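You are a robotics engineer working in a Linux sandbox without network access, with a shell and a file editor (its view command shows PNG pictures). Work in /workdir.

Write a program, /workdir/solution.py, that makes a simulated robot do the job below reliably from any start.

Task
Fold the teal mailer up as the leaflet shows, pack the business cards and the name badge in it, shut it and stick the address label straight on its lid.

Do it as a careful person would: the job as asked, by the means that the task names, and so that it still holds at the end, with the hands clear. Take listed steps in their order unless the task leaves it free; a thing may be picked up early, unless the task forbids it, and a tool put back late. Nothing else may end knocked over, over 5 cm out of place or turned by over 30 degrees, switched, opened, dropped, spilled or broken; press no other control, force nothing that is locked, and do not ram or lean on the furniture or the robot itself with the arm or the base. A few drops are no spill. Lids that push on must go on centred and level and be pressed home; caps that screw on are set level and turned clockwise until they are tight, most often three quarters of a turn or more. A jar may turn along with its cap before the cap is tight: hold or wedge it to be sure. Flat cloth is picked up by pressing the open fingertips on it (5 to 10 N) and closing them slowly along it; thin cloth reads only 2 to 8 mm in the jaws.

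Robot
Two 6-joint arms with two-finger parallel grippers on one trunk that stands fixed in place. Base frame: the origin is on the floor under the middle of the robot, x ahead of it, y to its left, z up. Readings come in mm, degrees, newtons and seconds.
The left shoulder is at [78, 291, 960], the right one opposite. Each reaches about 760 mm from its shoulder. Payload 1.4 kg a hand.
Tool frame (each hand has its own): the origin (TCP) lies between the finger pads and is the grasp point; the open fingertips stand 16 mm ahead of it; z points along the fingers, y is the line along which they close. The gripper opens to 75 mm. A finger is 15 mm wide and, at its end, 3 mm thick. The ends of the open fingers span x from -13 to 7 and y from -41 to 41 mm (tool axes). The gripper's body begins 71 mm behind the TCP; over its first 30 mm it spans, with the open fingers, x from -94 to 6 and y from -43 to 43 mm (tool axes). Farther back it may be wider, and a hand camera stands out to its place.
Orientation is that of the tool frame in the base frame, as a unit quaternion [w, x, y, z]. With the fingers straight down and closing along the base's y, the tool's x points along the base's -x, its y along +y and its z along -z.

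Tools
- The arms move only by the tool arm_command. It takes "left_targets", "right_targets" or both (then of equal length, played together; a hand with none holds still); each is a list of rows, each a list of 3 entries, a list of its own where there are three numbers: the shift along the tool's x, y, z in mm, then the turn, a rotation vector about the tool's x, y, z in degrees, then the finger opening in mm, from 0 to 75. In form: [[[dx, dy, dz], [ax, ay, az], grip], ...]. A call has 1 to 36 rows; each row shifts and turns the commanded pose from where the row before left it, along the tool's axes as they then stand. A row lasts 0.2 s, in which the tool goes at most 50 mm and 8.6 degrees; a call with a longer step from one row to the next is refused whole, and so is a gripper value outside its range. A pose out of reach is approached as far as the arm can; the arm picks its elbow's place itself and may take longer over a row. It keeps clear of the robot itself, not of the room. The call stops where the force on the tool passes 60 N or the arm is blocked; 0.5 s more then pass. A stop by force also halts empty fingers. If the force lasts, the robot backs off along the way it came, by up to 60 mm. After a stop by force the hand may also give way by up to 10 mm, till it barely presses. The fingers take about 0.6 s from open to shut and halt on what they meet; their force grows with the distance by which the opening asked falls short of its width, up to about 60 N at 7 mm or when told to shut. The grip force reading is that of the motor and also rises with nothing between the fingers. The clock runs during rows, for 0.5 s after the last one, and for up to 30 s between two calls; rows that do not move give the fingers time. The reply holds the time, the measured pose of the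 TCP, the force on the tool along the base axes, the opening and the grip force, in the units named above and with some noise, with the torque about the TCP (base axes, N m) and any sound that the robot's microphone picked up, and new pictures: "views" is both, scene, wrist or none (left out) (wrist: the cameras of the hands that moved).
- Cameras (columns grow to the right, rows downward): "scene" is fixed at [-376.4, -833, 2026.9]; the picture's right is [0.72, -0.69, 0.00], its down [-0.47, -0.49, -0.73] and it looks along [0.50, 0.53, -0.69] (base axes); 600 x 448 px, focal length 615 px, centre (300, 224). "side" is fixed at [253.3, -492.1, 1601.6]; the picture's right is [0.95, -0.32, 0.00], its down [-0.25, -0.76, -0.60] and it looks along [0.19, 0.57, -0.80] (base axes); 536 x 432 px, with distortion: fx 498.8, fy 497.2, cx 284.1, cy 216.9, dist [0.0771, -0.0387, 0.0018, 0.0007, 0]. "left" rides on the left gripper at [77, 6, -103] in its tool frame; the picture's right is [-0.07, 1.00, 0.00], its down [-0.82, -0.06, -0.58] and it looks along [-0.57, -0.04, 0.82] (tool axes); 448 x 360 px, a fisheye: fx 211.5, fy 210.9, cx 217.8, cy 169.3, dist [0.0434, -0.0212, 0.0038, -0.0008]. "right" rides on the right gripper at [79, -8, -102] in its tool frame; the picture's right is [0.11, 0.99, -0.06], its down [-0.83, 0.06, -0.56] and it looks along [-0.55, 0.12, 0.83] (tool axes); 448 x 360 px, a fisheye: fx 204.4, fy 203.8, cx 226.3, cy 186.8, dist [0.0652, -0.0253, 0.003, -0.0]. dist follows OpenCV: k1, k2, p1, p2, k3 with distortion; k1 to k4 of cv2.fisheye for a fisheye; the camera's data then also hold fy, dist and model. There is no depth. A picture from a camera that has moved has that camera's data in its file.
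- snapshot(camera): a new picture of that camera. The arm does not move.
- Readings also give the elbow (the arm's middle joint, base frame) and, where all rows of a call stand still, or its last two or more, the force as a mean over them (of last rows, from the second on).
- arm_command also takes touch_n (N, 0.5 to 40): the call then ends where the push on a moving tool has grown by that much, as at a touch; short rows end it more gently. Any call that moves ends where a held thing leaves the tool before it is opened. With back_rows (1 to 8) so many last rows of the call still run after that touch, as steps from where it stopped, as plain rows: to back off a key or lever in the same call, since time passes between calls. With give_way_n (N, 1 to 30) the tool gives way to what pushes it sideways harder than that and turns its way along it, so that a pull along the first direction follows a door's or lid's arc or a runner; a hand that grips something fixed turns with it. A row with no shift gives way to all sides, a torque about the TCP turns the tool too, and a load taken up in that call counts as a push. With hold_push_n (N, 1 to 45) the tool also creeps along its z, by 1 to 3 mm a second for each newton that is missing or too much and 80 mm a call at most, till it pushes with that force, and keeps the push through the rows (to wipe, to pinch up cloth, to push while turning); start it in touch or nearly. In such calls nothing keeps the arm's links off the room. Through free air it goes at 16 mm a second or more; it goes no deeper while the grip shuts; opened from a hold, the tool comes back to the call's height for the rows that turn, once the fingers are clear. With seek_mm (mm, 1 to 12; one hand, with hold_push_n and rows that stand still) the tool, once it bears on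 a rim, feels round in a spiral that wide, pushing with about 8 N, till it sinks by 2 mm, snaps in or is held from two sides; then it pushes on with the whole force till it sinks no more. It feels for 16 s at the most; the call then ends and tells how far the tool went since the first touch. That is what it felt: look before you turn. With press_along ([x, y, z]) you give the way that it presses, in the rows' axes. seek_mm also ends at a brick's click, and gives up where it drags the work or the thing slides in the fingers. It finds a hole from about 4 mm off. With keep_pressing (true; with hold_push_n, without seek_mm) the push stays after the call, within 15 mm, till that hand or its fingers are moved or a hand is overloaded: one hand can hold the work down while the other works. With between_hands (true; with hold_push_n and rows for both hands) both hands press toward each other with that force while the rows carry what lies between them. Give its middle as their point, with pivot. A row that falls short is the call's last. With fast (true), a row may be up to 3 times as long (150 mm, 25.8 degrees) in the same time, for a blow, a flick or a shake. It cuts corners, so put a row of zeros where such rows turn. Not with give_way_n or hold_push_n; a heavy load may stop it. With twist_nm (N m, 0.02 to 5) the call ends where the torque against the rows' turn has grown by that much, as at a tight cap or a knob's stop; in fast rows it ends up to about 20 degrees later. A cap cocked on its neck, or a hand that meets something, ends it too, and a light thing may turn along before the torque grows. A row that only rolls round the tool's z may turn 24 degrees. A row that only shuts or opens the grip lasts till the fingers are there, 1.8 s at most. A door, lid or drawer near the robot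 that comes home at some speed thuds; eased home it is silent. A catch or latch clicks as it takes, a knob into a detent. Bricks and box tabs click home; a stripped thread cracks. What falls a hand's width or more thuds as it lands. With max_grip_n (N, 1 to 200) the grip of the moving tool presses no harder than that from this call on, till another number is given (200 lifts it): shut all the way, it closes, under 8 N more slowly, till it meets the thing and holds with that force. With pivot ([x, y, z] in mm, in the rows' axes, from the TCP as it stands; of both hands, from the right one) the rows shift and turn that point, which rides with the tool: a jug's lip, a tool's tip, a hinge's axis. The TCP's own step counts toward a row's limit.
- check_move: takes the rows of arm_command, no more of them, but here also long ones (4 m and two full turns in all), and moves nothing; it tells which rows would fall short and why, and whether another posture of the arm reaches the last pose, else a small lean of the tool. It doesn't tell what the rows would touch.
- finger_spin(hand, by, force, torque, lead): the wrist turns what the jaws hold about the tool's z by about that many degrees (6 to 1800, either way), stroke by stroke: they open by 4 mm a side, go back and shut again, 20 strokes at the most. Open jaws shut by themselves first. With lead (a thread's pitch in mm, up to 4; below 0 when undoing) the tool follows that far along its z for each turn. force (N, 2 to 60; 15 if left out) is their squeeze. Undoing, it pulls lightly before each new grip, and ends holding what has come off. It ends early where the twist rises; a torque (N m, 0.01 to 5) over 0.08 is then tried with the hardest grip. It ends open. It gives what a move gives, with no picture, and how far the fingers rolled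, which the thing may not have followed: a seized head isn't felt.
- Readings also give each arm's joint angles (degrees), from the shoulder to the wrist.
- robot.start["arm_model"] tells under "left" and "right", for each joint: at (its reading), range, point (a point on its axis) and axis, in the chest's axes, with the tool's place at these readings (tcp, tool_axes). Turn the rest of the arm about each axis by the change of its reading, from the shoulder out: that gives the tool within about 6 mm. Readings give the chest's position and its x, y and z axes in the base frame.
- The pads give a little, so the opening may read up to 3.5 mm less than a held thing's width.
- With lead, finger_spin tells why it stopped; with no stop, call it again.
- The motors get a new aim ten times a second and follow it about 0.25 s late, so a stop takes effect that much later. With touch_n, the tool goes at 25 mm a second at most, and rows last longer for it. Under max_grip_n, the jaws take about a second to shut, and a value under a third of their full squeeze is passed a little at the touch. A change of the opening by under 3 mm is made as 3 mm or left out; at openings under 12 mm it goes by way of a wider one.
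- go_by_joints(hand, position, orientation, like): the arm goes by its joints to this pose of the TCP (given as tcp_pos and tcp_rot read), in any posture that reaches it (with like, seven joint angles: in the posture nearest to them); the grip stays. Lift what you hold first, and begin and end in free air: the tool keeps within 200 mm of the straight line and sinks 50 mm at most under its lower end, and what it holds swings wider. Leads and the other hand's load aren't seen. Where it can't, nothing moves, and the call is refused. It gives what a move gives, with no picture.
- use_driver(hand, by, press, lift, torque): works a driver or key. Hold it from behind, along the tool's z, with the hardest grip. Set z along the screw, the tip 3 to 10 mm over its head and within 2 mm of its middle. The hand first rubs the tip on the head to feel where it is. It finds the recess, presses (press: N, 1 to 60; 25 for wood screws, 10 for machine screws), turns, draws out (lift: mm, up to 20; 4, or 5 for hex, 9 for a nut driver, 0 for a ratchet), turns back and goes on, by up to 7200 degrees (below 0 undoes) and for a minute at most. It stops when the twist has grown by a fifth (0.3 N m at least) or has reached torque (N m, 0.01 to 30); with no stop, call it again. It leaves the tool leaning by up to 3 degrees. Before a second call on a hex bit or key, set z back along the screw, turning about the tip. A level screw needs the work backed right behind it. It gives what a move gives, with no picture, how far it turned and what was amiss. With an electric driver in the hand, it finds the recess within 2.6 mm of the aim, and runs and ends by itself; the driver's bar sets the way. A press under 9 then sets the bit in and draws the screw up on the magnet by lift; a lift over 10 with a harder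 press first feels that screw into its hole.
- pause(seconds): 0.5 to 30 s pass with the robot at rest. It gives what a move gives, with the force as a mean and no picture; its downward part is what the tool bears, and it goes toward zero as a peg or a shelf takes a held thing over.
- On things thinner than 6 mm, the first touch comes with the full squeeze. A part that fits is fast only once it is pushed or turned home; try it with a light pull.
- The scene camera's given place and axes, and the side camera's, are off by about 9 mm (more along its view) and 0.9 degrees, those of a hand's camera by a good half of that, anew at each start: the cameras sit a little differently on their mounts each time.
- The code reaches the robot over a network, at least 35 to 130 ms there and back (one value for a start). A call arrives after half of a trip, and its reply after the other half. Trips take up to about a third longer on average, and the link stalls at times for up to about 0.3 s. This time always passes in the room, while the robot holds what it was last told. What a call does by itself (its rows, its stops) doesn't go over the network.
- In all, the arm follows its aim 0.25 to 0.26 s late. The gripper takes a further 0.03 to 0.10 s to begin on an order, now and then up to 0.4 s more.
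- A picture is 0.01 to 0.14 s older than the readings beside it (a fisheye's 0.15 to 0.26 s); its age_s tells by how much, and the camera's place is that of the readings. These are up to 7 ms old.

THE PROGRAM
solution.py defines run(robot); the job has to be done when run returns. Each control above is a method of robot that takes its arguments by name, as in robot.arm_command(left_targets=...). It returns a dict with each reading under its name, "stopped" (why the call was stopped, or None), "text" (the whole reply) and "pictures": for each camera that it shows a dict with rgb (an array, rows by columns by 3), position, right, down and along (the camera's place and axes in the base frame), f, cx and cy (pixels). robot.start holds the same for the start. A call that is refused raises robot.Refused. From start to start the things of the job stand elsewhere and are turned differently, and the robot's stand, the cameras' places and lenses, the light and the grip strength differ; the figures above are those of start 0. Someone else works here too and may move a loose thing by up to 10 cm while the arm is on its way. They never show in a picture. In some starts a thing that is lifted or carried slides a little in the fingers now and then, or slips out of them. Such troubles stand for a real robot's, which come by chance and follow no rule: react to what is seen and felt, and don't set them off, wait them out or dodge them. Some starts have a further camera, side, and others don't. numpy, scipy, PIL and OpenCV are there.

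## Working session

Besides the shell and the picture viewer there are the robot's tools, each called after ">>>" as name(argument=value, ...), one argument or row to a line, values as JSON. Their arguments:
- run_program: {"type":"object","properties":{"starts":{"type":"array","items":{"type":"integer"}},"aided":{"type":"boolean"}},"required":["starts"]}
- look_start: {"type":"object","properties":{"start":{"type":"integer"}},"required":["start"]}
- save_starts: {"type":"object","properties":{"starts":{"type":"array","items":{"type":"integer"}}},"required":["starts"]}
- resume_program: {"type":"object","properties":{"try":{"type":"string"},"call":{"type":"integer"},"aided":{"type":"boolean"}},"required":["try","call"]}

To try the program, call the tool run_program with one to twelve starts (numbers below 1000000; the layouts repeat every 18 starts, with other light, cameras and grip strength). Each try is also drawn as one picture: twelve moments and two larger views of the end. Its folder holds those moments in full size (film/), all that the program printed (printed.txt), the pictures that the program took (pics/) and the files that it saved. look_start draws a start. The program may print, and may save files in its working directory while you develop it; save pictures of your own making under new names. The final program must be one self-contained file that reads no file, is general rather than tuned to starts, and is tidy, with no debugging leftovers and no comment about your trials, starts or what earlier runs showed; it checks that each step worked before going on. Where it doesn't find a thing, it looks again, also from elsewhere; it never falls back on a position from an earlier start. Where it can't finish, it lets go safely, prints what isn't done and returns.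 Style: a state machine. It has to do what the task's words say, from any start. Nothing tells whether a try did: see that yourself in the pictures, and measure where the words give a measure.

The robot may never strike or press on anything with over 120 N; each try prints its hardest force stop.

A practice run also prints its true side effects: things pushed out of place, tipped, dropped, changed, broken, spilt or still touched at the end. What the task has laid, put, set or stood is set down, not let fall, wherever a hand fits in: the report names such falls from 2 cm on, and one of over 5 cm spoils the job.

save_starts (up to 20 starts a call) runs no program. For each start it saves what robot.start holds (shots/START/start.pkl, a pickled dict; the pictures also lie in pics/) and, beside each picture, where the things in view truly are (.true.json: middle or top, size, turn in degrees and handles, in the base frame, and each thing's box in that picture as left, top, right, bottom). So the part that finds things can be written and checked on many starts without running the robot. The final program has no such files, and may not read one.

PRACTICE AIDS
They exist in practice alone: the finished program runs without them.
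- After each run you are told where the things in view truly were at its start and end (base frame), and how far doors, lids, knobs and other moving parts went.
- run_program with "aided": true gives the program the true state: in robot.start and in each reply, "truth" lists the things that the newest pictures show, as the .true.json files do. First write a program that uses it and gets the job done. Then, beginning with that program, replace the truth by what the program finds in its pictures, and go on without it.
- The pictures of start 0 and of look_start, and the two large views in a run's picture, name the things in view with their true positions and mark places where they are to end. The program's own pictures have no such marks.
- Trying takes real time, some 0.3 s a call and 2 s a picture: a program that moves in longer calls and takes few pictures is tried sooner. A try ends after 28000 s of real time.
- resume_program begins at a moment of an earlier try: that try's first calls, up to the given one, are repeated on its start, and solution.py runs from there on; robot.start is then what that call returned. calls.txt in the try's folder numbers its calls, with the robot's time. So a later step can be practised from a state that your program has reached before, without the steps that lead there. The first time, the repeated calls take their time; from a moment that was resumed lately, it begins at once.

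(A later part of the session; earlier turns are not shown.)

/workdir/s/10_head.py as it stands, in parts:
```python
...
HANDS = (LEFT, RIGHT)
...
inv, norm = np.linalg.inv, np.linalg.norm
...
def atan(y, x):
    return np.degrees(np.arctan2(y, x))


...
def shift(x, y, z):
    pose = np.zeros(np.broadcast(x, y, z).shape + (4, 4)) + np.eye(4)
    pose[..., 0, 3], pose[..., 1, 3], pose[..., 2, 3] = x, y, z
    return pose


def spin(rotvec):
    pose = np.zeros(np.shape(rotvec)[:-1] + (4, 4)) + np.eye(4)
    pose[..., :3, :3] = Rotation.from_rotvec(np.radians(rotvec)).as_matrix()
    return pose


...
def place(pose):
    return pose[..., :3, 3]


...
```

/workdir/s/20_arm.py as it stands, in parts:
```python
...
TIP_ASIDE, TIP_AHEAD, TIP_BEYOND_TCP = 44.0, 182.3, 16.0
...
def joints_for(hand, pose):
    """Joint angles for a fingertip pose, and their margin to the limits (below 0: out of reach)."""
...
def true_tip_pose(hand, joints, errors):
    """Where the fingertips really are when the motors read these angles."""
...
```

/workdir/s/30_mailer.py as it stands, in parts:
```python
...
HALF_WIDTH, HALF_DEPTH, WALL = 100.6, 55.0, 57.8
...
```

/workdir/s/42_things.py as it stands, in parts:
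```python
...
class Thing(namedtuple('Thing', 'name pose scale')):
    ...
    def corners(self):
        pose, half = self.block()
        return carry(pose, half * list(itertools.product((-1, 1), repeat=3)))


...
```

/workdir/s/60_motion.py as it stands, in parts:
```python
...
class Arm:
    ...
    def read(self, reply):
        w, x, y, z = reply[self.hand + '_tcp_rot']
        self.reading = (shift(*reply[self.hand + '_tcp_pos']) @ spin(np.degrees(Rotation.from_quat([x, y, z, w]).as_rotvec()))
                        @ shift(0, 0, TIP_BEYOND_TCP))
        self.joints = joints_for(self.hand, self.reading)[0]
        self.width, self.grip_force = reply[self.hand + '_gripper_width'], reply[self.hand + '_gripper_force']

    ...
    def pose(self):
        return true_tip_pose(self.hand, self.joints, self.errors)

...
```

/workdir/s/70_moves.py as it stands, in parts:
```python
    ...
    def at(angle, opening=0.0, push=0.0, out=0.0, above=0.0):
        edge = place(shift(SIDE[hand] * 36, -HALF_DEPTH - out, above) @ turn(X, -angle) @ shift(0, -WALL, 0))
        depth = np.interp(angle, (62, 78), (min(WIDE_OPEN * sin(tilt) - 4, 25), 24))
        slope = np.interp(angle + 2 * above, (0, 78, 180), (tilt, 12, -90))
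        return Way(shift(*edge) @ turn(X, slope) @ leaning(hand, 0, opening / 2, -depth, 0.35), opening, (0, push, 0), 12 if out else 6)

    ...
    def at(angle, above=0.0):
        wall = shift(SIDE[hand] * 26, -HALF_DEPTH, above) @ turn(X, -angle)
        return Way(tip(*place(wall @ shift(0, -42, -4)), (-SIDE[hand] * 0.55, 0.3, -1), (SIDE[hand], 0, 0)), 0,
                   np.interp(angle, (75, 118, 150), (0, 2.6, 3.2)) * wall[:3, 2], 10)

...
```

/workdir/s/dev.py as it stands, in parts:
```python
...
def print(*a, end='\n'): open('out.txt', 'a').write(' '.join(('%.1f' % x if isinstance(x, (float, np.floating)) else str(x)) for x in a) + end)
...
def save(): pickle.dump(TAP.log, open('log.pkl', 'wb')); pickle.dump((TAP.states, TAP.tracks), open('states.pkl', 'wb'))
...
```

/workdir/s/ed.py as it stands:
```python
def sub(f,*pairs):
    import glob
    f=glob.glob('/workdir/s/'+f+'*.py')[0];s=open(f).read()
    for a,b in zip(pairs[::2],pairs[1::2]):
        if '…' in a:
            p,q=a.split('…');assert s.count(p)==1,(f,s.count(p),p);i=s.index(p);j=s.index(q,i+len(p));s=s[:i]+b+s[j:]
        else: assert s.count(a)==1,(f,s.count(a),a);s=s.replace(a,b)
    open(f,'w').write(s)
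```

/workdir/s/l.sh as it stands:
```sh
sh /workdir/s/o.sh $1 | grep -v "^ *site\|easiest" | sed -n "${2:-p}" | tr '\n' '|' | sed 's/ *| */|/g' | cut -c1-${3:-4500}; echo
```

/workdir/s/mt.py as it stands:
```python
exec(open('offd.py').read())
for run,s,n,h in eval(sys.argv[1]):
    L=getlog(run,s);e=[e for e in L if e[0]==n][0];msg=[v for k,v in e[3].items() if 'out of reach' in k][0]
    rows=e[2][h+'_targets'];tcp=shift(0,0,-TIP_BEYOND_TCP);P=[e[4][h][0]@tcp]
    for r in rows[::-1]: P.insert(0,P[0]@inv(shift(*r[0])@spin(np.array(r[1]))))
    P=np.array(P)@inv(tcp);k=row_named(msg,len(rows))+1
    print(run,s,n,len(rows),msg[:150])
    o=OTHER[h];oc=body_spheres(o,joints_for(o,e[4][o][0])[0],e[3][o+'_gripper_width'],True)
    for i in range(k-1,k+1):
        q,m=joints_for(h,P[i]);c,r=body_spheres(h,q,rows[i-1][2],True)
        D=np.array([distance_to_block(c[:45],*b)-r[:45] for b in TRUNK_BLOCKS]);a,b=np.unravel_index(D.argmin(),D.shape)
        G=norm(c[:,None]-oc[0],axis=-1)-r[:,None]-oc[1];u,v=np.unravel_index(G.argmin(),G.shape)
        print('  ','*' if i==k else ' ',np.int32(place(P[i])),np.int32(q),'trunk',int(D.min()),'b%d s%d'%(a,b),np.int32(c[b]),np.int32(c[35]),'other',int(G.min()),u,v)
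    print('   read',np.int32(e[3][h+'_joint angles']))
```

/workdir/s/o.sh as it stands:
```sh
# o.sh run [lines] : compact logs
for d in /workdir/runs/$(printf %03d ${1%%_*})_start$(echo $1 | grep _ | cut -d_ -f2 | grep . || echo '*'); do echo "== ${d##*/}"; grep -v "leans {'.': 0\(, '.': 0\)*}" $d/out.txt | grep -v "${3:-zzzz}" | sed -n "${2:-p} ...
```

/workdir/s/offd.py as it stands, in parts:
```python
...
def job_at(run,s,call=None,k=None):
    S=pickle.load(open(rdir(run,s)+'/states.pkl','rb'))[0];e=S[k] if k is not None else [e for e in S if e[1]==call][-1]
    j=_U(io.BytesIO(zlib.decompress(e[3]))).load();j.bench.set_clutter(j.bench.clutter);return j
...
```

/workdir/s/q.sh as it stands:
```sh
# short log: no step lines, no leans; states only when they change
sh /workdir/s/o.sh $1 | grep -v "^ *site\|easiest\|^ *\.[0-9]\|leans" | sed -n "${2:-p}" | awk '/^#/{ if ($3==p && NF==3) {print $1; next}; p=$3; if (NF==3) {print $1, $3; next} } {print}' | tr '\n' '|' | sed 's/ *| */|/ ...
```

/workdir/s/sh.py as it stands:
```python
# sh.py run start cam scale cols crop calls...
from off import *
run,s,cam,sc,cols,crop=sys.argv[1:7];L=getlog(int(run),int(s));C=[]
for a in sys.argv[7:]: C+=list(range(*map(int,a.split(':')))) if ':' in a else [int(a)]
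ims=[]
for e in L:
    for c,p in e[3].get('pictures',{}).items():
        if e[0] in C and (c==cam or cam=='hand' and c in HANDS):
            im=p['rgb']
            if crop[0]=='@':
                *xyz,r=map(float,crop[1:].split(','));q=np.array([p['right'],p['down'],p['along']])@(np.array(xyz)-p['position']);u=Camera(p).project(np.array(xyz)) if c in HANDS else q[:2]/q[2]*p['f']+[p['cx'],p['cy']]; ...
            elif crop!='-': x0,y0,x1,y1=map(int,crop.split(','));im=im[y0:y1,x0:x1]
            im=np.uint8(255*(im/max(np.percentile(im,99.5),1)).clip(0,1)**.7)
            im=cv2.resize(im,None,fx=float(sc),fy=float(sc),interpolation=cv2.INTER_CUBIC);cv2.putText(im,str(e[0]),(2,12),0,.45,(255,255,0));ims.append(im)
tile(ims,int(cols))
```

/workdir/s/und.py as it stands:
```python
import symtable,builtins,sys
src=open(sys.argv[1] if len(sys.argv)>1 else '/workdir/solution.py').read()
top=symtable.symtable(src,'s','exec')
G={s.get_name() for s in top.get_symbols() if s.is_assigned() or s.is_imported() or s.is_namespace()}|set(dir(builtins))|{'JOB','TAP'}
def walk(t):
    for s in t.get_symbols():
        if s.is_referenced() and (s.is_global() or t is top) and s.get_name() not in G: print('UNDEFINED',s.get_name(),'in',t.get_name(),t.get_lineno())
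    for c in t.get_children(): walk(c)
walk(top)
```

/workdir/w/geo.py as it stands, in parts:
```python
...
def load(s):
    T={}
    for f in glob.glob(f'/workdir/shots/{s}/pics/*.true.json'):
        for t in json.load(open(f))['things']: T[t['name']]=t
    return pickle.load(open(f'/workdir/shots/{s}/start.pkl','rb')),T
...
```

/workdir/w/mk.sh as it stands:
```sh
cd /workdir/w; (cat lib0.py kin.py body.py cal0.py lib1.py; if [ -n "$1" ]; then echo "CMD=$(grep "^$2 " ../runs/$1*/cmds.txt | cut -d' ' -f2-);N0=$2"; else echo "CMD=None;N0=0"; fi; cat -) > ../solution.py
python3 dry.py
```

```bash
cd /workdir/s; cat mk.sh; for r in 146_269 145_258 145_263 145_260 136_220 129_213; do sh q.sh $r '/fold_back/,/fold_ears/p' 600 | cut -c1-520; echo; done
```

```text
# mk.sh "python settings" [rundir call]...
cd /workdir/s; cat [0-9]*.py dev.py > ../solution.py; echo "$1" >> ../solution.py; shift
while [ -n "$1" ]; do python3 -c "
import pickle,glob
S=pickle.load(open(glob.glob('/workdir/runs/$1')[0]+'/states.pkl','rb'))[0];print('RESUME +=',[[s for s in S if s[1]==$2][-1]])" >> ../solution.py; shift 2; done
python3 und.py
#198 fold_back|fold_back: the name badge moved|#205|T 426,-188/-106|g 39.1 0.0|g 38.2 6.5|grasp -0.7 38.2 6.4|aside name badge [ 515 -530 764.1] 7.4 50.6|T 430,-174/-103 ba=41|M [-2.8 1.5 0.1] ?0.02 fr=89|#251|T 430,-174/-103 fr=67 ba=88 LID=16|#266|#266 fold_ears|


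#188 fold_back|M 397,-28/-98 ba=39|#209|M 400,-31/-98 fr=67 ba=87 LID=16|#224|#224 fold_ears|


#187 fold_back|g 37.6 2.8|grasp -0.7 37.6 2.8|aside name badge [ 515 -320 772.4] 5.9 53.4|M 388,23/-88 ba=40|#226|M 389,21/-88 fr=69 ba=88 LID=14|#243|#243 fold_ears|


#204 fold_back|M 346,90/-75|#223|M 332,104/-72|#247|M 333,103/-71|#269|M 391,25/-90|M 391,40/-89 ba=41|#302|M 391,40/-89 ba=89 LID=4|#320|#320 fold_ears|


#227 fold_back|M 427,36/-82|#248|M 452,-2/-106|g 60.0 0.7|g 60.0 5.6|grasp 0.8 60.0 5.5|aside business cards [ 515 -215 762.7] 53.9 16.9|M 456,11/-103 ba=40|#300|M 456,10/-103 fr=69 ba=88 LID=14|#317|#317 fold_ears|


#222 fold_back|M 357,23/-97 ba=39|#242|M 360,20/-96 fr=66 ba=87 LID=16|#256|#256 fold_ears|
```

```bash
cd /workdir/s; cat > /tmp/e.py <<'E'
from ed import sub
sub('70', "at(141, 88, 2.4), at(peak, 76, 4)]", "at(140, 84, 2.4), at(143, 68, 3.4), at(peak, 64, 4.6)]")
E
PYTHONPATH=. python3 /tmp/e.py; sh mk.sh "VERBOSE=1;CAMS=('scene','other');STOP='fold_ears';LIMIT=1" 146_start269 251 145_start258 209 145_start263 226 145_start260 302; ls ../runs | grep -E "^14[56]" | head -30 | tr '\n' ' '
```

```text
145_start254 145_start256 145_start258 145_start260 145_start261 145_start262 145_start263 145_start265 145_start268 145_start269 146_start254 146_start269 
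```

>>> resume_program(
  try="146_start269",
  call=251,
  aided=true,
)

```text
start 269: the program ran to its end; ended at 593 s after 23 calls; force stops 0; side effects: none; picture: runs/147_start269/film.png
truly, at the start (base frame, mm): teal mailer middle [468.0, -237.0, 748.0], turned -114.0 degrees; business cards middle [374.0, -532.0, 756.0], turned 155.0 degrees; teal mailer inside top [472.0, -239.0, 749.0], turned -114.0 degrees; name badge middle [618.0, -514.0, 755.0], turned 102.0 degrees; address label middle [693.0, 33.0, 822.0], turned -90.0 degrees; teal mailer right front ear middle [343.0, -315.0, 748.0], turned to -0.0 degrees (shut 90.0, open 0.0); teal mailer right inner wall middle [389.0, -413.0, 748.0], turned to 0.0 degrees (shut 90.0, open 0.0); teal mailer right wall top middle [402.0, -384.0, 748.0], turned to 0.0 degrees (shut 90.0, open 0.0); teal mailer right outer wall middle [415.0, -356.0, 748.0], turned to 0.0 degrees (shut 90.0, open 0.0); teal mailer left front ear middle [443.0, -92.0, 748.0], turned to -0.0 degrees (shut 90.0, open 0.0); teal mailer right back ear middle [493.0, -383.0, 748.0], turned to 0.0 degrees (shut 90.0, open 0.0); teal mailer front wall middle [392.0, -203.0, 748.0], turned to 0.0 degrees (shut 90.0, open 0.0); teal mailer left outer wall middle [521.0, -119.0, 748.0], turned to 0.0 degrees (shut 90.0, open 0.0); teal mailer left wall top middle [534.0, -90.0, 748.0], turned to 0.0 degrees (shut 90.0, open 0.0); teal mailer left inner wall middle [547.0, -62.0, 748.0], turned to 0.0 degrees (shut 90.0, open 0.0); teal mailer back wall middle [545.0, -272.0, 748.0], turned to -0.0 degrees (shut 90.0, open 0.0)
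truly, at the end (base frame, mm): teal mailer middle [442.0, -174.0, 748.0], turned -103.0 degrees; business cards middle [374.0, -532.0, 756.0], turned 155.0 degrees; teal mailer inside top [446.0, -175.0, 749.0], turned -103.0 degrees; name badge middle [527.0, -532.0, 755.0], turned 153.0 degrees; address label middle [693.0, 33.0, 822.0], turned -90.0 degrees; teal mailer tuck flap middle [461.0, -178.0, 935.0], turned to 0.1 degrees (shut 90.0, open 0.0); teal mailer right lid wing middle [456.0, -294.0, 859.0], turned to 0.5 degrees (shut 90.0, open 0.0); teal mailer left lid wing middle [506.0, -71.0, 859.0], turned to 0.5 degrees (shut 90.0, open 0.0); teal mailer lid middle [481.0, -183.0, 858.0], turned to 13.7 degrees (shut 90.0, open 0.0); teal mailer right front ear middle [349.0, -279.0, 772.0], turned to -1.1 degrees (shut 90.0, open 0.0); teal mailer right back ear middle [470.0, -306.0, 775.0], turned to -2.8 degrees (shut 90.0, open 0.0); teal mailer right outer wall middle [414.0, -301.0, 748.0], turned to 0.0 degrees (shut 90.0, open 0.0); teal mailer left front ear middle [403.0, -40.0, 772.0], turned to -1.1 degrees (shut 90.0, open 0.0); teal mailer back wall middle [495.0, -186.0, 777.0], turned to 91.3 degrees (shut 90.0, open 0.0); teal mailer front wall middle [376.0, -159.0, 773.0], turned to 62.6 degrees (shut 90.0, open 0.0); teal mailer right wall top middle [407.0, -332.0, 748.0], turned to 0.1 degrees (shut 90.0, open 0.0)
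truly, parts that move: teal mailer right front ear turns from 90 (shut) to 0 (open) degrees: -0 at the start, -10.8 to 0.9 on the way, -1.1 at the end; teal mailer right inner wall turns from 90 (shut) to 0 (open) degrees: 0 at the start, -0.1 to 0 on the way, -0.1 at the end; teal mailer right wall top turns from 90 (shut) to 0 (open) degrees: 0 at the start, 0 to 0.1 on the way, 0.1 at the end; teal mailer right outer wall turns from 90 (shut) to 0 (open) degrees: 0 at the start, 0 to 0.3 on the way, 0 at the end; teal mailer left front ear turns from 90 (shut) to 0 (open) degrees: -0 at the start, -10.8 to -0 on the way, -1.1 at the end; teal mailer right back ear turns from 90 (shut) to 0 (open) degrees: 0 at the start, -15.7 to 0.3 on the way, -2.8 at the end; teal mailer front wall turns from 90 (shut) to 0 (open) degrees: 0 at the start, 0 to 143.1 on the way, 62.6 at the end; teal mailer left outer wall turns from 90 (shut) to 0 (open) degrees: 0 at the start, 0 to 1.7 on the way, 0 at the end
```

```bash
cd /workdir/s; sh l.sh 147_269 'p' 900; python3 sh.py 147 269 hand 2 3 @440,-175,790,110 252:263 && cp ../w/a.png ../w/b.png; python3 sh.py 147 269 scene 2 3 @450,-175,780,140 252:263; python3 -c "
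from PIL import Image
a,b=Image.open('/workdir/w/a.png'),Image.open('/workdir/w/b.png');c=Image.new('RGB',(max(a.width,b.width),a.height+b.height));c.paste(a,(0,0));c.paste(b,(0,a.height));c.save('/workdir/w/a.png');print(c.size)"
```

```text
== 147_start269|#251 t544 fold_back|.255 l e-1,-1,-1 w59.9 M1,3/0/0 fr=85 ba=41|.263 r e-5,-10,16 w0.0 M-2,6/0/0 fr=44 ba=146 LID=29 lbe=-6 rbe=-6|.267 r e-1,-1,-2 w0.0 M-2,5/0/0 LID=14 lbe=-3 rbe=-3|.270 l e0,1,1 w59.9 M-2,5/0/0 LID=14 lbe=-3 rbe=-3|T 432,-172,749/-103 fr=63 ba=91 LID=14|#274 t593 fold_back|#274 t593 real 66 cpu 3 MB 136|

(1206, 644)
```

View /workdir/w/a.png

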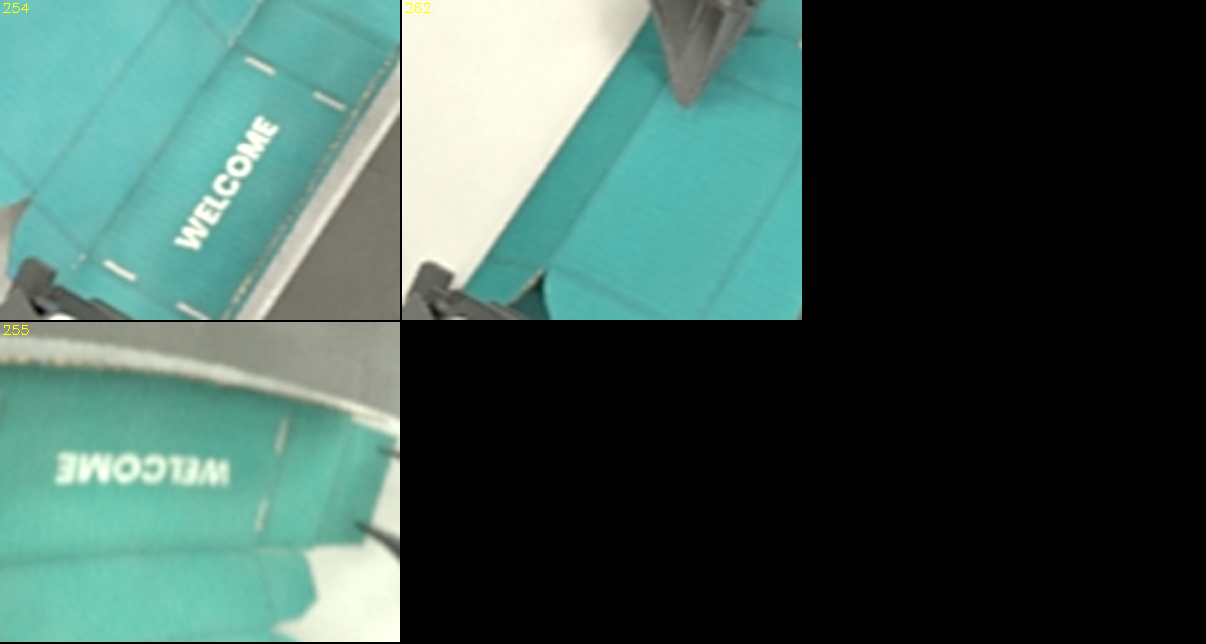

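```bash
cd /workdir/s; cat > bf.py <<'E'
exec(open('offd.py').read())
import glob,re
for run in eval(sys.argv[1]):
  for d in sorted(glob.glob(f'/workdir/runs/{run}_start*')):
    s=int(d.split('start')[-1])
    try: S,T=pickle.load(open(d+'/states.pkl','rb')); L=pickle.load(open(d+'/log.pkl','rb'))
    except Exception as e: continue
    I=[i for i,x in enumerate(S) if x[2]=='fold_back']
    if len(I)<2: continue
    a,b=S[I[-2]][1],S[I[-1]][1]
    m0=job_at(run,s,a).mailer; m=job_at(run,s,b).mailer
    P=[e for e in L if a<e[0]<=b and e[1]=='pause']
    if not P: continue
    e=P[-1];r=e[3];o=[]
    for h in HANDS:
        w,x,y,z=r[h+'_tcp_rot'];Q=shift(*r[h+'_tcp_pos'])@spin(np.degrees(Rotation.from_quat([x,y,z,w]).as_rotvec()))@shift(0,0,TIP_BEYOND_TCP)
        t=true_tip_pose(h,joints_for(h,Q)[0],e[4][h][4]);p=place(inv(m.pose)@t)
        if abs(p[0])<120: o=[h[0],'r%.0f a%.0f'%(np.hypot(p[1]-HALF_DEPTH,p[2]),atan(p[2],p[1]-HALF_DEPTH)),'e%d,%d,%d'%tuple(place(t-e[4][h][2])@m.pose[:3,:3])]
    print(run,s,*o,'%.0f/%.0f/%.0f'%(m['front'],m['back'],m['lid']),end=' | ')
E
python3 bf.py "(136,138,145,146,147)"; grep -n "HALF_DEPTH.*=" 30_mailer.py | head -2
```

```text
136 216 l r82 a156 e4,-12,13 69/94/3 | 136 218 r r65 a147 e0,4,7 87/90/2 | 136 220 r r79 a152 e-3,-9,7 69/88/14 | 136 222 r r78 a151 e-1,-7,8 69/89/5 | 136 224 r r74 a150 e-3,-1,11 71/89/5 | 136 225 r r71 a149 e-7,0,12 86/88/4 | 136 226 l r67 a150 e4,4,9 73/91/2 | 136 227 r r78 a151 e-2,-7,6 69/89/11 | 136 229 r r83 a151 e-2,-10,17 85/92/2 | 136 232 r r76 a152 e-6,-1,10 70/90/9 | 138 234 l r72 a149 e5,0,16 90/89/5 | 138 235 r r72 a149 e-4,-1,9 87/91/1 | 138 237 r r81 a152 e-2,-10,5 70/88/9 | 138 239 r r70 a149 e-5,1,9 85/89/3 | 138 241 r r76 a153 e-4,-6,12 69/92/6 | 138 243 l r73 a151 e3,-2,10 69/89/7 |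 138 246 r r81 a155 e-6,-9,15 70/93/3 | 138 248 r r79 a152 e-3,-8,11 69/89/7 | 138 249 r r70 a148 e-4,1,6 89/88/3 | 138 251 r r75 a149 e-4,-3,12 83/90/2 | 145 256 r r71 a148 e-4,1,13 88/87/5 | 145 258 r r82 a152 e-1,-10,4 67/87/16 | 145 260 r r73 a149 e-3,-1,12 87/89/4 | 145 261 r r64 a146 e-9,5,15 78/88/5 | 145 262 l r79 a150 e5,-4,17 86/92/2 | 145 263 r r85 a153 e1,-14,4 69/88/14 | 145 265 r r66 a148 e-3,4,7 87/89/3 | 145 268 r r83 a152 e-3,-8,16 69/89/10 | 146 254 r r186 a86 e2,3,-1 85/39/2 | 146 269 r r84 a153 e-1,-13,2 67/87/16 | 147 269 r r74 a154 e-4,-11,14 63/91/14 | 4:HALF_WIDTH, HALF_DEPTH, WALL = 100.6, 55.0, 57.8
```

```bash
cd /workdir/s; cat > /tmp/e.py <<'E'
from ed import sub
sub('70', "at(140, 84, 2.4), at(143, 68, 3.4), at(peak, 64, 4.6)]", "at(138, 84, 2.2), at(143, 52, 4), at(peak + 2, 48, 6)]",
 "(0, -min(push, 0.8), -push), 20 - 2 * push)", "(0, -np.interp(push, (0, 0.8, 2.2, 4), (0, 0.8, 0.6, 0)), -push), 20 - 2 * push)",
 "[at(138, 85, 1.2), at(120, 110, 0.4)", "[at(140, 56, 2), at(130, 85, 0.8), at(120, 110, 0.4)")
E
PYTHONPATH=. python3 /tmp/e.py; sh mk.sh "VERBOSE=1;CAMS=('scene','other');STOP='fold_ears';LIMIT=1" 146_start269 251 145_start258 209 145_start263 226 145_start260 302
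```

```text
(no output)
```

>>> resume_program(
  try="146_start269",
  call=251,
  aided=true,
)

```text
start 269: the program ran to its end; ended at 595 s after 23 calls; force stops 0; side effects: none; picture: runs/148_start269/film.png
truly, at the start (base frame, mm): teal mailer middle [468.0, -237.0, 748.0], turned -114.0 degrees; business cards middle [374.0, -532.0, 756.0], turned 155.0 degrees; teal mailer inside top [472.0, -239.0, 749.0], turned -114.0 degrees; name badge middle [618.0, -514.0, 755.0], turned 102.0 degrees; address label middle [693.0, 33.0, 822.0], turned -90.0 degrees; teal mailer right front ear middle [343.0, -315.0, 748.0], turned to -0.0 degrees (shut 90.0, open 0.0); teal mailer right inner wall middle [389.0, -413.0, 748.0], turned to 0.0 degrees (shut 90.0, open 0.0); teal mailer right wall top middle [402.0, -384.0, 748.0], turned to 0.0 degrees (shut 90.0, open 0.0); teal mailer right outer wall middle [415.0, -356.0, 748.0], turned to 0.0 degrees (shut 90.0, open 0.0); teal mailer left front ear middle [443.0, -92.0, 748.0], turned to -0.0 degrees (shut 90.0, open 0.0); teal mailer right back ear middle [493.0, -383.0, 748.0], turned to 0.0 degrees (shut 90.0, open 0.0); teal mailer front wall middle [392.0, -203.0, 748.0], turned to 0.0 degrees (shut 90.0, open 0.0); teal mailer left outer wall middle [521.0, -119.0, 748.0], turned to 0.0 degrees (shut 90.0, open 0.0); teal mailer left wall top middle [534.0, -90.0, 748.0], turned to 0.0 degrees (shut 90.0, open 0.0); teal mailer left inner wall middle [547.0, -62.0, 748.0], turned to 0.0 degrees (shut 90.0, open 0.0); teal mailer back wall middle [545.0, -272.0, 748.0], turned to -0.0 degrees (shut 90.0, open 0.0)
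truly, at the end (base frame, mm): teal mailer middle [445.0, -174.0, 748.0], turned -102.0 degrees; business cards middle [374.0, -532.0, 756.0], turned 155.0 degrees; teal mailer inside top [449.0, -174.0, 749.0], turned -102.0 degrees; name badge middle [527.0, -532.0, 755.0], turned 153.0 degrees; address label middle [693.0, 33.0, 822.0], turned -90.0 degrees; teal mailer tuck flap middle [489.0, -183.0, 939.0], turned to 0.0 degrees (shut 90.0, open 0.0); teal mailer right lid wing middle [469.0, -296.0, 861.0], turned to 1.1 degrees (shut 90.0, open 0.0); teal mailer left lid wing middle [518.0, -73.0, 861.0], turned to 1.0 degrees (shut 90.0, open 0.0); teal mailer lid middle [494.0, -184.0, 860.0], turned to 1.5 degrees (shut 90.0, open 0.0); teal mailer right front ear middle [355.0, -279.0, 773.0], turned to -1.1 degrees (shut 90.0, open 0.0); teal mailer right back ear middle [476.0, -305.0, 775.0], turned to -10.0 degrees (shut 90.0, open 0.0); teal mailer front wall middle [381.0, -160.0, 774.0], turned to 68.4 degrees (shut 90.0, open 0.0); teal mailer left front ear middle [407.0, -40.0, 773.0], turned to -1.1 degrees (shut 90.0, open 0.0); teal mailer right outer wall middle [417.0, -301.0, 748.0], turned to 0.0 degrees (shut 90.0, open 0.0); teal mailer back wall middle [498.0, -185.0, 777.0], turned to 91.7 degrees (shut 90.0, open 0.0); teal mailer right wall top middle [410.0, -331.0, 748.0], turned to 0.1 degrees (shut 90.0, open 0.0)
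truly, parts that move: teal mailer right front ear turns from 90 (shut) to 0 (open) degrees: -0 at the start, -1.1 to -0 on the way, -1.1 at the end; teal mailer right inner wall turns from 90 (shut) to 0 (open) degrees: 0 at the start, 0 to 0 on the way, -0 at the end; teal mailer right wall top turns from 90 (shut) to 0 (open) degrees: 0 at the start, 0 to 0.1 on the way, 0.1 at the end; teal mailer right outer wall turns from 90 (shut) to 0 (open) degrees: 0 at the start, 0 to 0 on the way, 0 at the end; teal mailer left front ear turns from 90 (shut) to 0 (open) degrees: -0 at the start, -1.1 to -0 on the way, -1.1 at the end; teal mailer right back ear turns from 90 (shut) to 0 (open) degrees: 0 at the start, -24.2 to 0 on the way, -10 at the end; teal mailer front wall turns from 90 (shut) to 0 (open) degrees: 0 at the start, 0 to 84.8 on the way, 68.4 at the end; teal mailer left outer wall turns from 90 (shut) to 0 (open) degrees: 0 at the start, 0 to 0.2 on the way, 0 at the end
```

```bash
cd /workdir/s; sh l.sh 148_269 'p' 900; python3 bf.py "(148,)"
```

```text
== 148_start269|#251 t544 fold_back|.255 l e-2,-2,-1 w59.9 M1,3/0/0 fr=85 ba=41|.263 r e-10,-4,44 w0.0 M-6,9/1/0 fr=74 ba=149 LID=11 lbe=-9 rbe=-9|.267 r e0,-1,-2 w0.0 M-6,8/1/0 LID=2 lbe=-10 rbe=-10|.270 l e-2,0,2 w59.9 M-2,8/1/0 LID=2 lbe=-10 rbe=-10|T 435,-172,749/-102 fr=68 ba=92 rbe=-10|#274 t594 fold_back|#274 t594 real 70 cpu 3 MB 136|

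148 269 r r54 a150 e-10,-5,40 69/90/4 | 
```

```bash
cd /workdir/s; cat > pk.py <<'E'
exec(open('offd.py').read())
import glob,re
for run in eval(sys.argv[1]):
  for d in sorted(glob.glob(f'/workdir/runs/{run}_start*')):
    s=int(d.split('start')[-1])
    try: S,T=pickle.load(open(d+'/states.pkl','rb'))
    except Exception as e: continue
    I=[x for x in S if x[2]=='fold_wings']
    if not I: continue
    j=job_at(run,s,I[0][1]);o=[]
    for n,it in j.bench.packed.items():
        c=it.corners();o.append('%.0f/%.0f'%(c[:,1].min()+HALF_DEPTH,93-np.abs(c[:,0]).max()))
    I=[x for x in S if x[2]=='take_label']
    if I: m=job_at(run,s,I[0][1]).mailer;o.append('L%.0f'%m['lid'])
    print(s,*o,end=' | ')
E
python3 pk.py "(129,136,138,145)"; echo; sh q.sh 145_258 '/shut/,$p' 900; grep -n "class Thing" -A22 42_things.py; python3 mt.py "[(146,254,240,'left'),(146,254,254,'left')]"; sh l.sh 146_254 '/lay_out/,$p' 2500
```

```text
199 13/32 32/32 L85 | 200 13/31 41/34 L86 | 201 18/31 37/35 L85 | 203 13/30 33/34 L99 | 205 10/31 27/32 L85 | 210 8/32 37/31 L85 | 212 17/31 7/34 L85 | 213 10/34 10/33 L86 | 215 10/35 29/27 L85 | 216 23/33 34/33 L86 | 218 15/29 37/37 L100 | 220 4/30 14/32 L85 | 222 14/30 34/35 L85 | 224 22/34 27/30 L86 | 225 23/33 30/35 L85 | 226 9/28 29/34 L85 | 227 15/31 23/33 L86 | 229 21/34 35/35 L92 | 232 16/29 32/32 L86 | 234 22/33 31/33 L86 | 235 11/30 28/34 L86 | 237 23/32 29/33 L85 | 239 15/31 37/35 L86 | 241 12/31 30/34 L85 | 243 18/32 30/33 L84 | 246 9/30 31/32 L85 | 248 17/33 28/32 L85 | 249 16/34 30/32 L92 | 251 8/29 26/37 L85 | 256 6/31 30/32 L99 | 258 2/30 5/34 L82 | 260 21/32 31/34 L85 | 261 19/34 28/32 L87 | 262 10/28 32/32 L84 | 263 8/29 11/33 L86 | 265 20/33 31/36 L85 | 268 15/32 22/35 L86 | 
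#475 shut|M 395,-93/-98|M 389,-95/-97 LID=83 fl=92|#527|#527 press_lid|M 391,-90/-96|#534 shut|#534 press_lid|M 395,-84/-94|#541 shut|#541 press_lid|#541 take_label|label 22.5 85 0 1 [ 127.3 1015.2] 0.0|M 479,-91/-94|#551|label 0.0 0 0 1 [ 0 1314.1] 0.0|#560 stick_label|M 479,-89/-94|held 1 0.92 [ 1.3 -0.6 2.7] [ 1.8 -1.7 -1 ]|#575 press_label|#605 inspect|M 498,-75/-93|askew 0.8 [16.3 1.4 60.4]|#613 t1494 real 1586 cpu 97 MB 292|

33:class Thing(namedtuple('Thing', 'name pose scale')):
34-    """A thing seen. Its frame lies in the middle of its top, with x along its length."""
35-
36-    @property
37-    def size(self):
38-        return LOOKS[self.name].size * [self.scale, self.scale, 1]
39-
40-    def block(self):
41-        return self.pose @ shift(0, 0, -self.size[Z] / 2), self.size / 2
42-
43-    def corners(self):
44-        pose, half = self.block()
45-        return carry(pose, half * list(itertools.product((-1, 1), repeat=3)))
46-
47-
48-def patch_points(x0, x1, y0, y1):
49-    return np.array(list(itertools.product(np.linspace(x0, x1, 4), np.linspace(y0, y1, 4), [0])))
50-
51-
52-def likeness(name, view, poses, scale=1.0):
53-    """From 0 to 1, how well the picture shows a thing's top at each of these poses."""
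54-    tints = {tint: TINTS[tint](view).clip(0, 1) for tint, *_ in LOOKS[name].patches}
55-    patches = [(tint, wanted, scale * patch_points(*area) * [1, mirror, 1])
146 254 240 23 row 4 (row 4: the arm would meet the robot's body; short by 8.0 mm and 2.0 degrees)
     [266  50 737] [ 55  22 143 -10  87 -49] trunk 3 b1 s19 [179  11 811] [263 178 835] other 31 9 25
   * [269  49 730] [ 55  24 144 -15  89 -50] trunk 3 b1 s19 [179  11 800] [263 178 826] other 25 9 25
   read [ 54  21   0 141  -7  86 -49]
146 254 254 24 row 4 (row 4: the arm would meet the robot's body; short by 11.0 mm and 2.0 degrees)
     [262  48 753] [ 54  18 141  -3  85 -49] trunk -1 b0 s19 [178   9 830] [264 176 850] other 43 6 25
   * [264  49 741] [ 55  20 142  -8  87 -49] trunk 1 b1 s19 [177  11 815] [263 177 839] other 34 9 25
   read [ 54  18   0 140  -2  84 -49]
#144 t229 lay_out_blank|g 56.6 3.4|g 56.6 5.7|grasp -0.7 56.6 5.6|aside business cards [ 395 -530 762.6] 53.8 14.5|~#166 name badge [395 -70 752] 56 0|lay_out_blank: the name badge moved|#167 t292 lay_out_blank|T 529,171,746/109|g 34.4 0.0|g 33.7 1.8|g 33.6 4.4|grasp -0.7 33.6 4.5|aside name badge [ 620 -230 760.6] 41.0 24.9|T 442,61,746/176|#213 t370 lay_out_blank|T 344,-3,746/-100|#234 t404 lay_out_blank|!#240 left hand out of reach, approached as far as the arm can: row 4 (row 4: the arm would meet the robot's body; s|lay_out_blank: a pose was out of reach|#240 t421 lay_out_blank|T 342,-3,746/-100|M [-0.6 -0.7 -0.2] ?0.00 lfe=-5|!#254 left hand out of reach, approached as far as the arm can: row 4 (row 4: the arm would meet the robot's body; s|lay_out_blank: a pose was out of reach|#254 t464 lay_out_blank|T 341,-3,746/-100|M [-0.6 -0.5 -0.2] ?0.00 lfe=-7|!#267 left hand out of reach, approached as far as the arm can: row 4 (row 4: the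 arm would meet the robot's body; s|lay_out_blank: a pose was out of reach|#267 t508 lay_out_blank|T 341,-1,746/-100|M [-0.9 -0 -0.2] ?0.00 fr=5 lfe=-9|T 376,1,746/-84|#288 t552 lay_out_blank|T 379,2,746/-84 fr=68|#302 t606 lay_out_blank|#302 t606 fold_front|T 380,3,746/-84 fr=88 lfe=-6 rfe=-6|#314 t653 fold_front|#314 t653 fold_back|g 34.4 0.2|g 33.5 6.2|grasp -0.7 33.5 5.7|aside name badge [ 515 -230 760.6] 30.5 28.6|leans {'l': 0, 'r': -6}|T 375,18,746/-82 fr=84 ba=40|#355 t747 fold_back|#355 t747 real 743 cpu 76 MB 295|
```

```bash
cd /workdir/s; grep -h " site " ../runs/1{29,36,38,45}_start*/out.txt | python3 -c "
import sys,re
v=sorted(float(re.search(r'([\d.]+) \[[\d, ]*\] \d+$',l).group(1)) for l in sys.stdin);print(len(v),[int(x) for x in v[-25:]])"
cat > lz.py <<'E'
exec(open('offd.py').read())
import glob,re
for run in eval(sys.argv[1]):
  for d in sorted(glob.glob(f'/workdir/runs/{run}_start*')):
    s=int(d.split('start')[-1])
    try: S,T=pickle.load(open(d+'/states.pkl','rb')); L=pickle.load(open(d+'/log.pkl','rb'))
    except Exception as e: continue
    I=[x for x in S if x[2]=='take_label']
    if not I: continue
    b=I[0][1]; m=job_at(run,s,b).mailer
    e=[e for e in L if e[0]<=b and e[1]=='pause'][-1];r=e[3];o=[]
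    for h in HANDS:
        w,x,y,z=r[h+'_tcp_rot'];Q=shift(*r[h+'_tcp_pos'])@spin(np.degrees(Rotation.from_quat([x,y,z,w]).as_rotvec()))@shift(0,0,TIP_BEYOND_TCP)
        t=true_tip_pose(h,joints_for(h,Q)[0],e[4][h][4]);p=place(inv(m.pose)@t);o.append(p[2])
    print(s,'%.0f/%.0f'%(max(o),min(o)),end=' | ')
E
python3 lz.py "(129,136,138,145)"; sed -n '/^def find_mailer/,/^def \|^class /p' 40_vision.py; sh q.sh 145_269 '/fold_back/,$p' 1800 | cut -c1-1500
```

```text
746 [37, 37, 37, 37, 37, 37, 37, 37, 37, 39, 39, 40, 40, 42, 42, 42, 43, 43, 43, 43, 44, 141, 142, 145, 165]
199 60/-2 | 200 58/-2 | 201 58/-2 | 203 59/-2 | 205 60/-2 | 210 58/-4 | 212 60/-3 | 213 59/-1 | 215 58/-3 | 216 59/-2 | 218 59/-2 | 220 58/-2 | 222 58/-3 | 224 58/-3 | 225 57/-3 | 226 61/-2 | 227 60/-4 | 229 57/-2 | 232 60/-2 | 234 59/-2 | 235 60/-2 | 237 60/-3 | 239 59/-2 | 241 58/-1 | 243 60/-4 | 246 60/-2 | 248 57/-3 | 249 59/1 | 251 56/2 | 256 60/-2 | 258 65/-2 | 260 58/-3 | 261 58/-3 | 262 62/-2 | 263 60/-3 | 265 58/-2 | 268 60/-3 | def find_mailer(guess, views, unsure, movable, random):
    """The mailer as the views show it and its mismatch; the search widens while that is large."""
    def attempts():
        yield guess, unsure
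        yield seek_pose(guess, views, random), unsure
        yield guess, movable
        for name in by_size(movable)[:1]:
            for angle in (guess[name], 55, 25, 0, 90):
                yield seek_pose(guess.folded({name: angle}), views, random), movable

    best = (np.inf, guess)
    for start, creases in attempts():
        fit = refit_mailer(start, views, creases, movable)
        error = mismatch(fit, views)
        if error < best[0] - 0.015:
            best = (error, fit.mailer)
        if error < 0.04:
            break
    return best


def find_blank(view, height):
#201 fold_back|fold_back: the name badge moved|#206|M 425,-194/-106 ro=-9 rt=109|fold_back: the name badge moved|#225|M 425,-192/-106 lfe=7 ro=-4 rt=9|g 38.5 2.6|grasp -0.7 38.5 3.1|aside name badge [ 515 -530 764.2] 7.2 51.1|M 426,-173/-103 ba=41|#265|M 428,-174/-102 fr=68 ba=87 LID=16|#278|M 432,-174/-102 fr=17 LID=33|#291|#291 fold_ears|!#292 left hand out of reach, approached as far as the arm can: row 28 (row 28: the arm would meet the robot's body;|fold_ears: a pose was out of reach|#292|!#293 heard: thud, thud|M 236,-144/-87 fr=105 ba=39 LID=115 lbe=10 lo=66 rbe=16 rw=58 ro=-28 rt=-28 ri=-28 ?0.51|M 59,-236/-140 fr=91 ba=-26 LID=-26 fl=-26 lfe=104 lbe=57 lo=100 lt=122 li=56 rbe=-6 rw=-7 ro=-3 rt=9 ri=-3 ?0.38|fold_ears: there is no place to look from|#303|M 125,-100/-163 fr=17 ba=125 LID=47 fl=1 lfe=8 lo=-9 lt=-2 li=-0 rbe=1 rw=1 ?0.51|M 98,-78/-85 fr=100 ba=89 LID=102 fl=74 lbe=1 lw=117 lo=-23 li=-7 rw=118 ro=-26 ?1.00|M 723,-146/-27 fr=40 LID=7 fl=1 lw=21 lo=16 li=2 rw=-2 ?0.95|M 120,-82/-138 fr=-3 ba=124 LID=82 lbe=77 lw=5 lo=81 rbe=6 rw=6 ro=-14 ?1.00|fold_ears: the mailer is not to be made out|#319|M 152,-134/-164 fr=-10 ba=-26 LID=32 fl=110 lfe=4 lbe=66 lw=21 lo=-25 rbe=1 rw=1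 ro=-4 ?0.45|M 153,-127/-83 fr=96 ba=39 LID=125 fl=120 lfe=-7 lbe=51 lw=48 lt=-22 li=-26 rfe=10 rbe=18 rw=103 ro=-14 rt=120 ri=70 ?0.12|M 81,-142/-135 fr=-25 ba=-26 LID=-14 fl=2 lfe=-25 lbe=-9 lw=-20 li=-13 rfe=-13 rbe=-9 rw=1 rt=5 ri=-26 ?0.04|fold_ears: there is no place to look from|#331|
```

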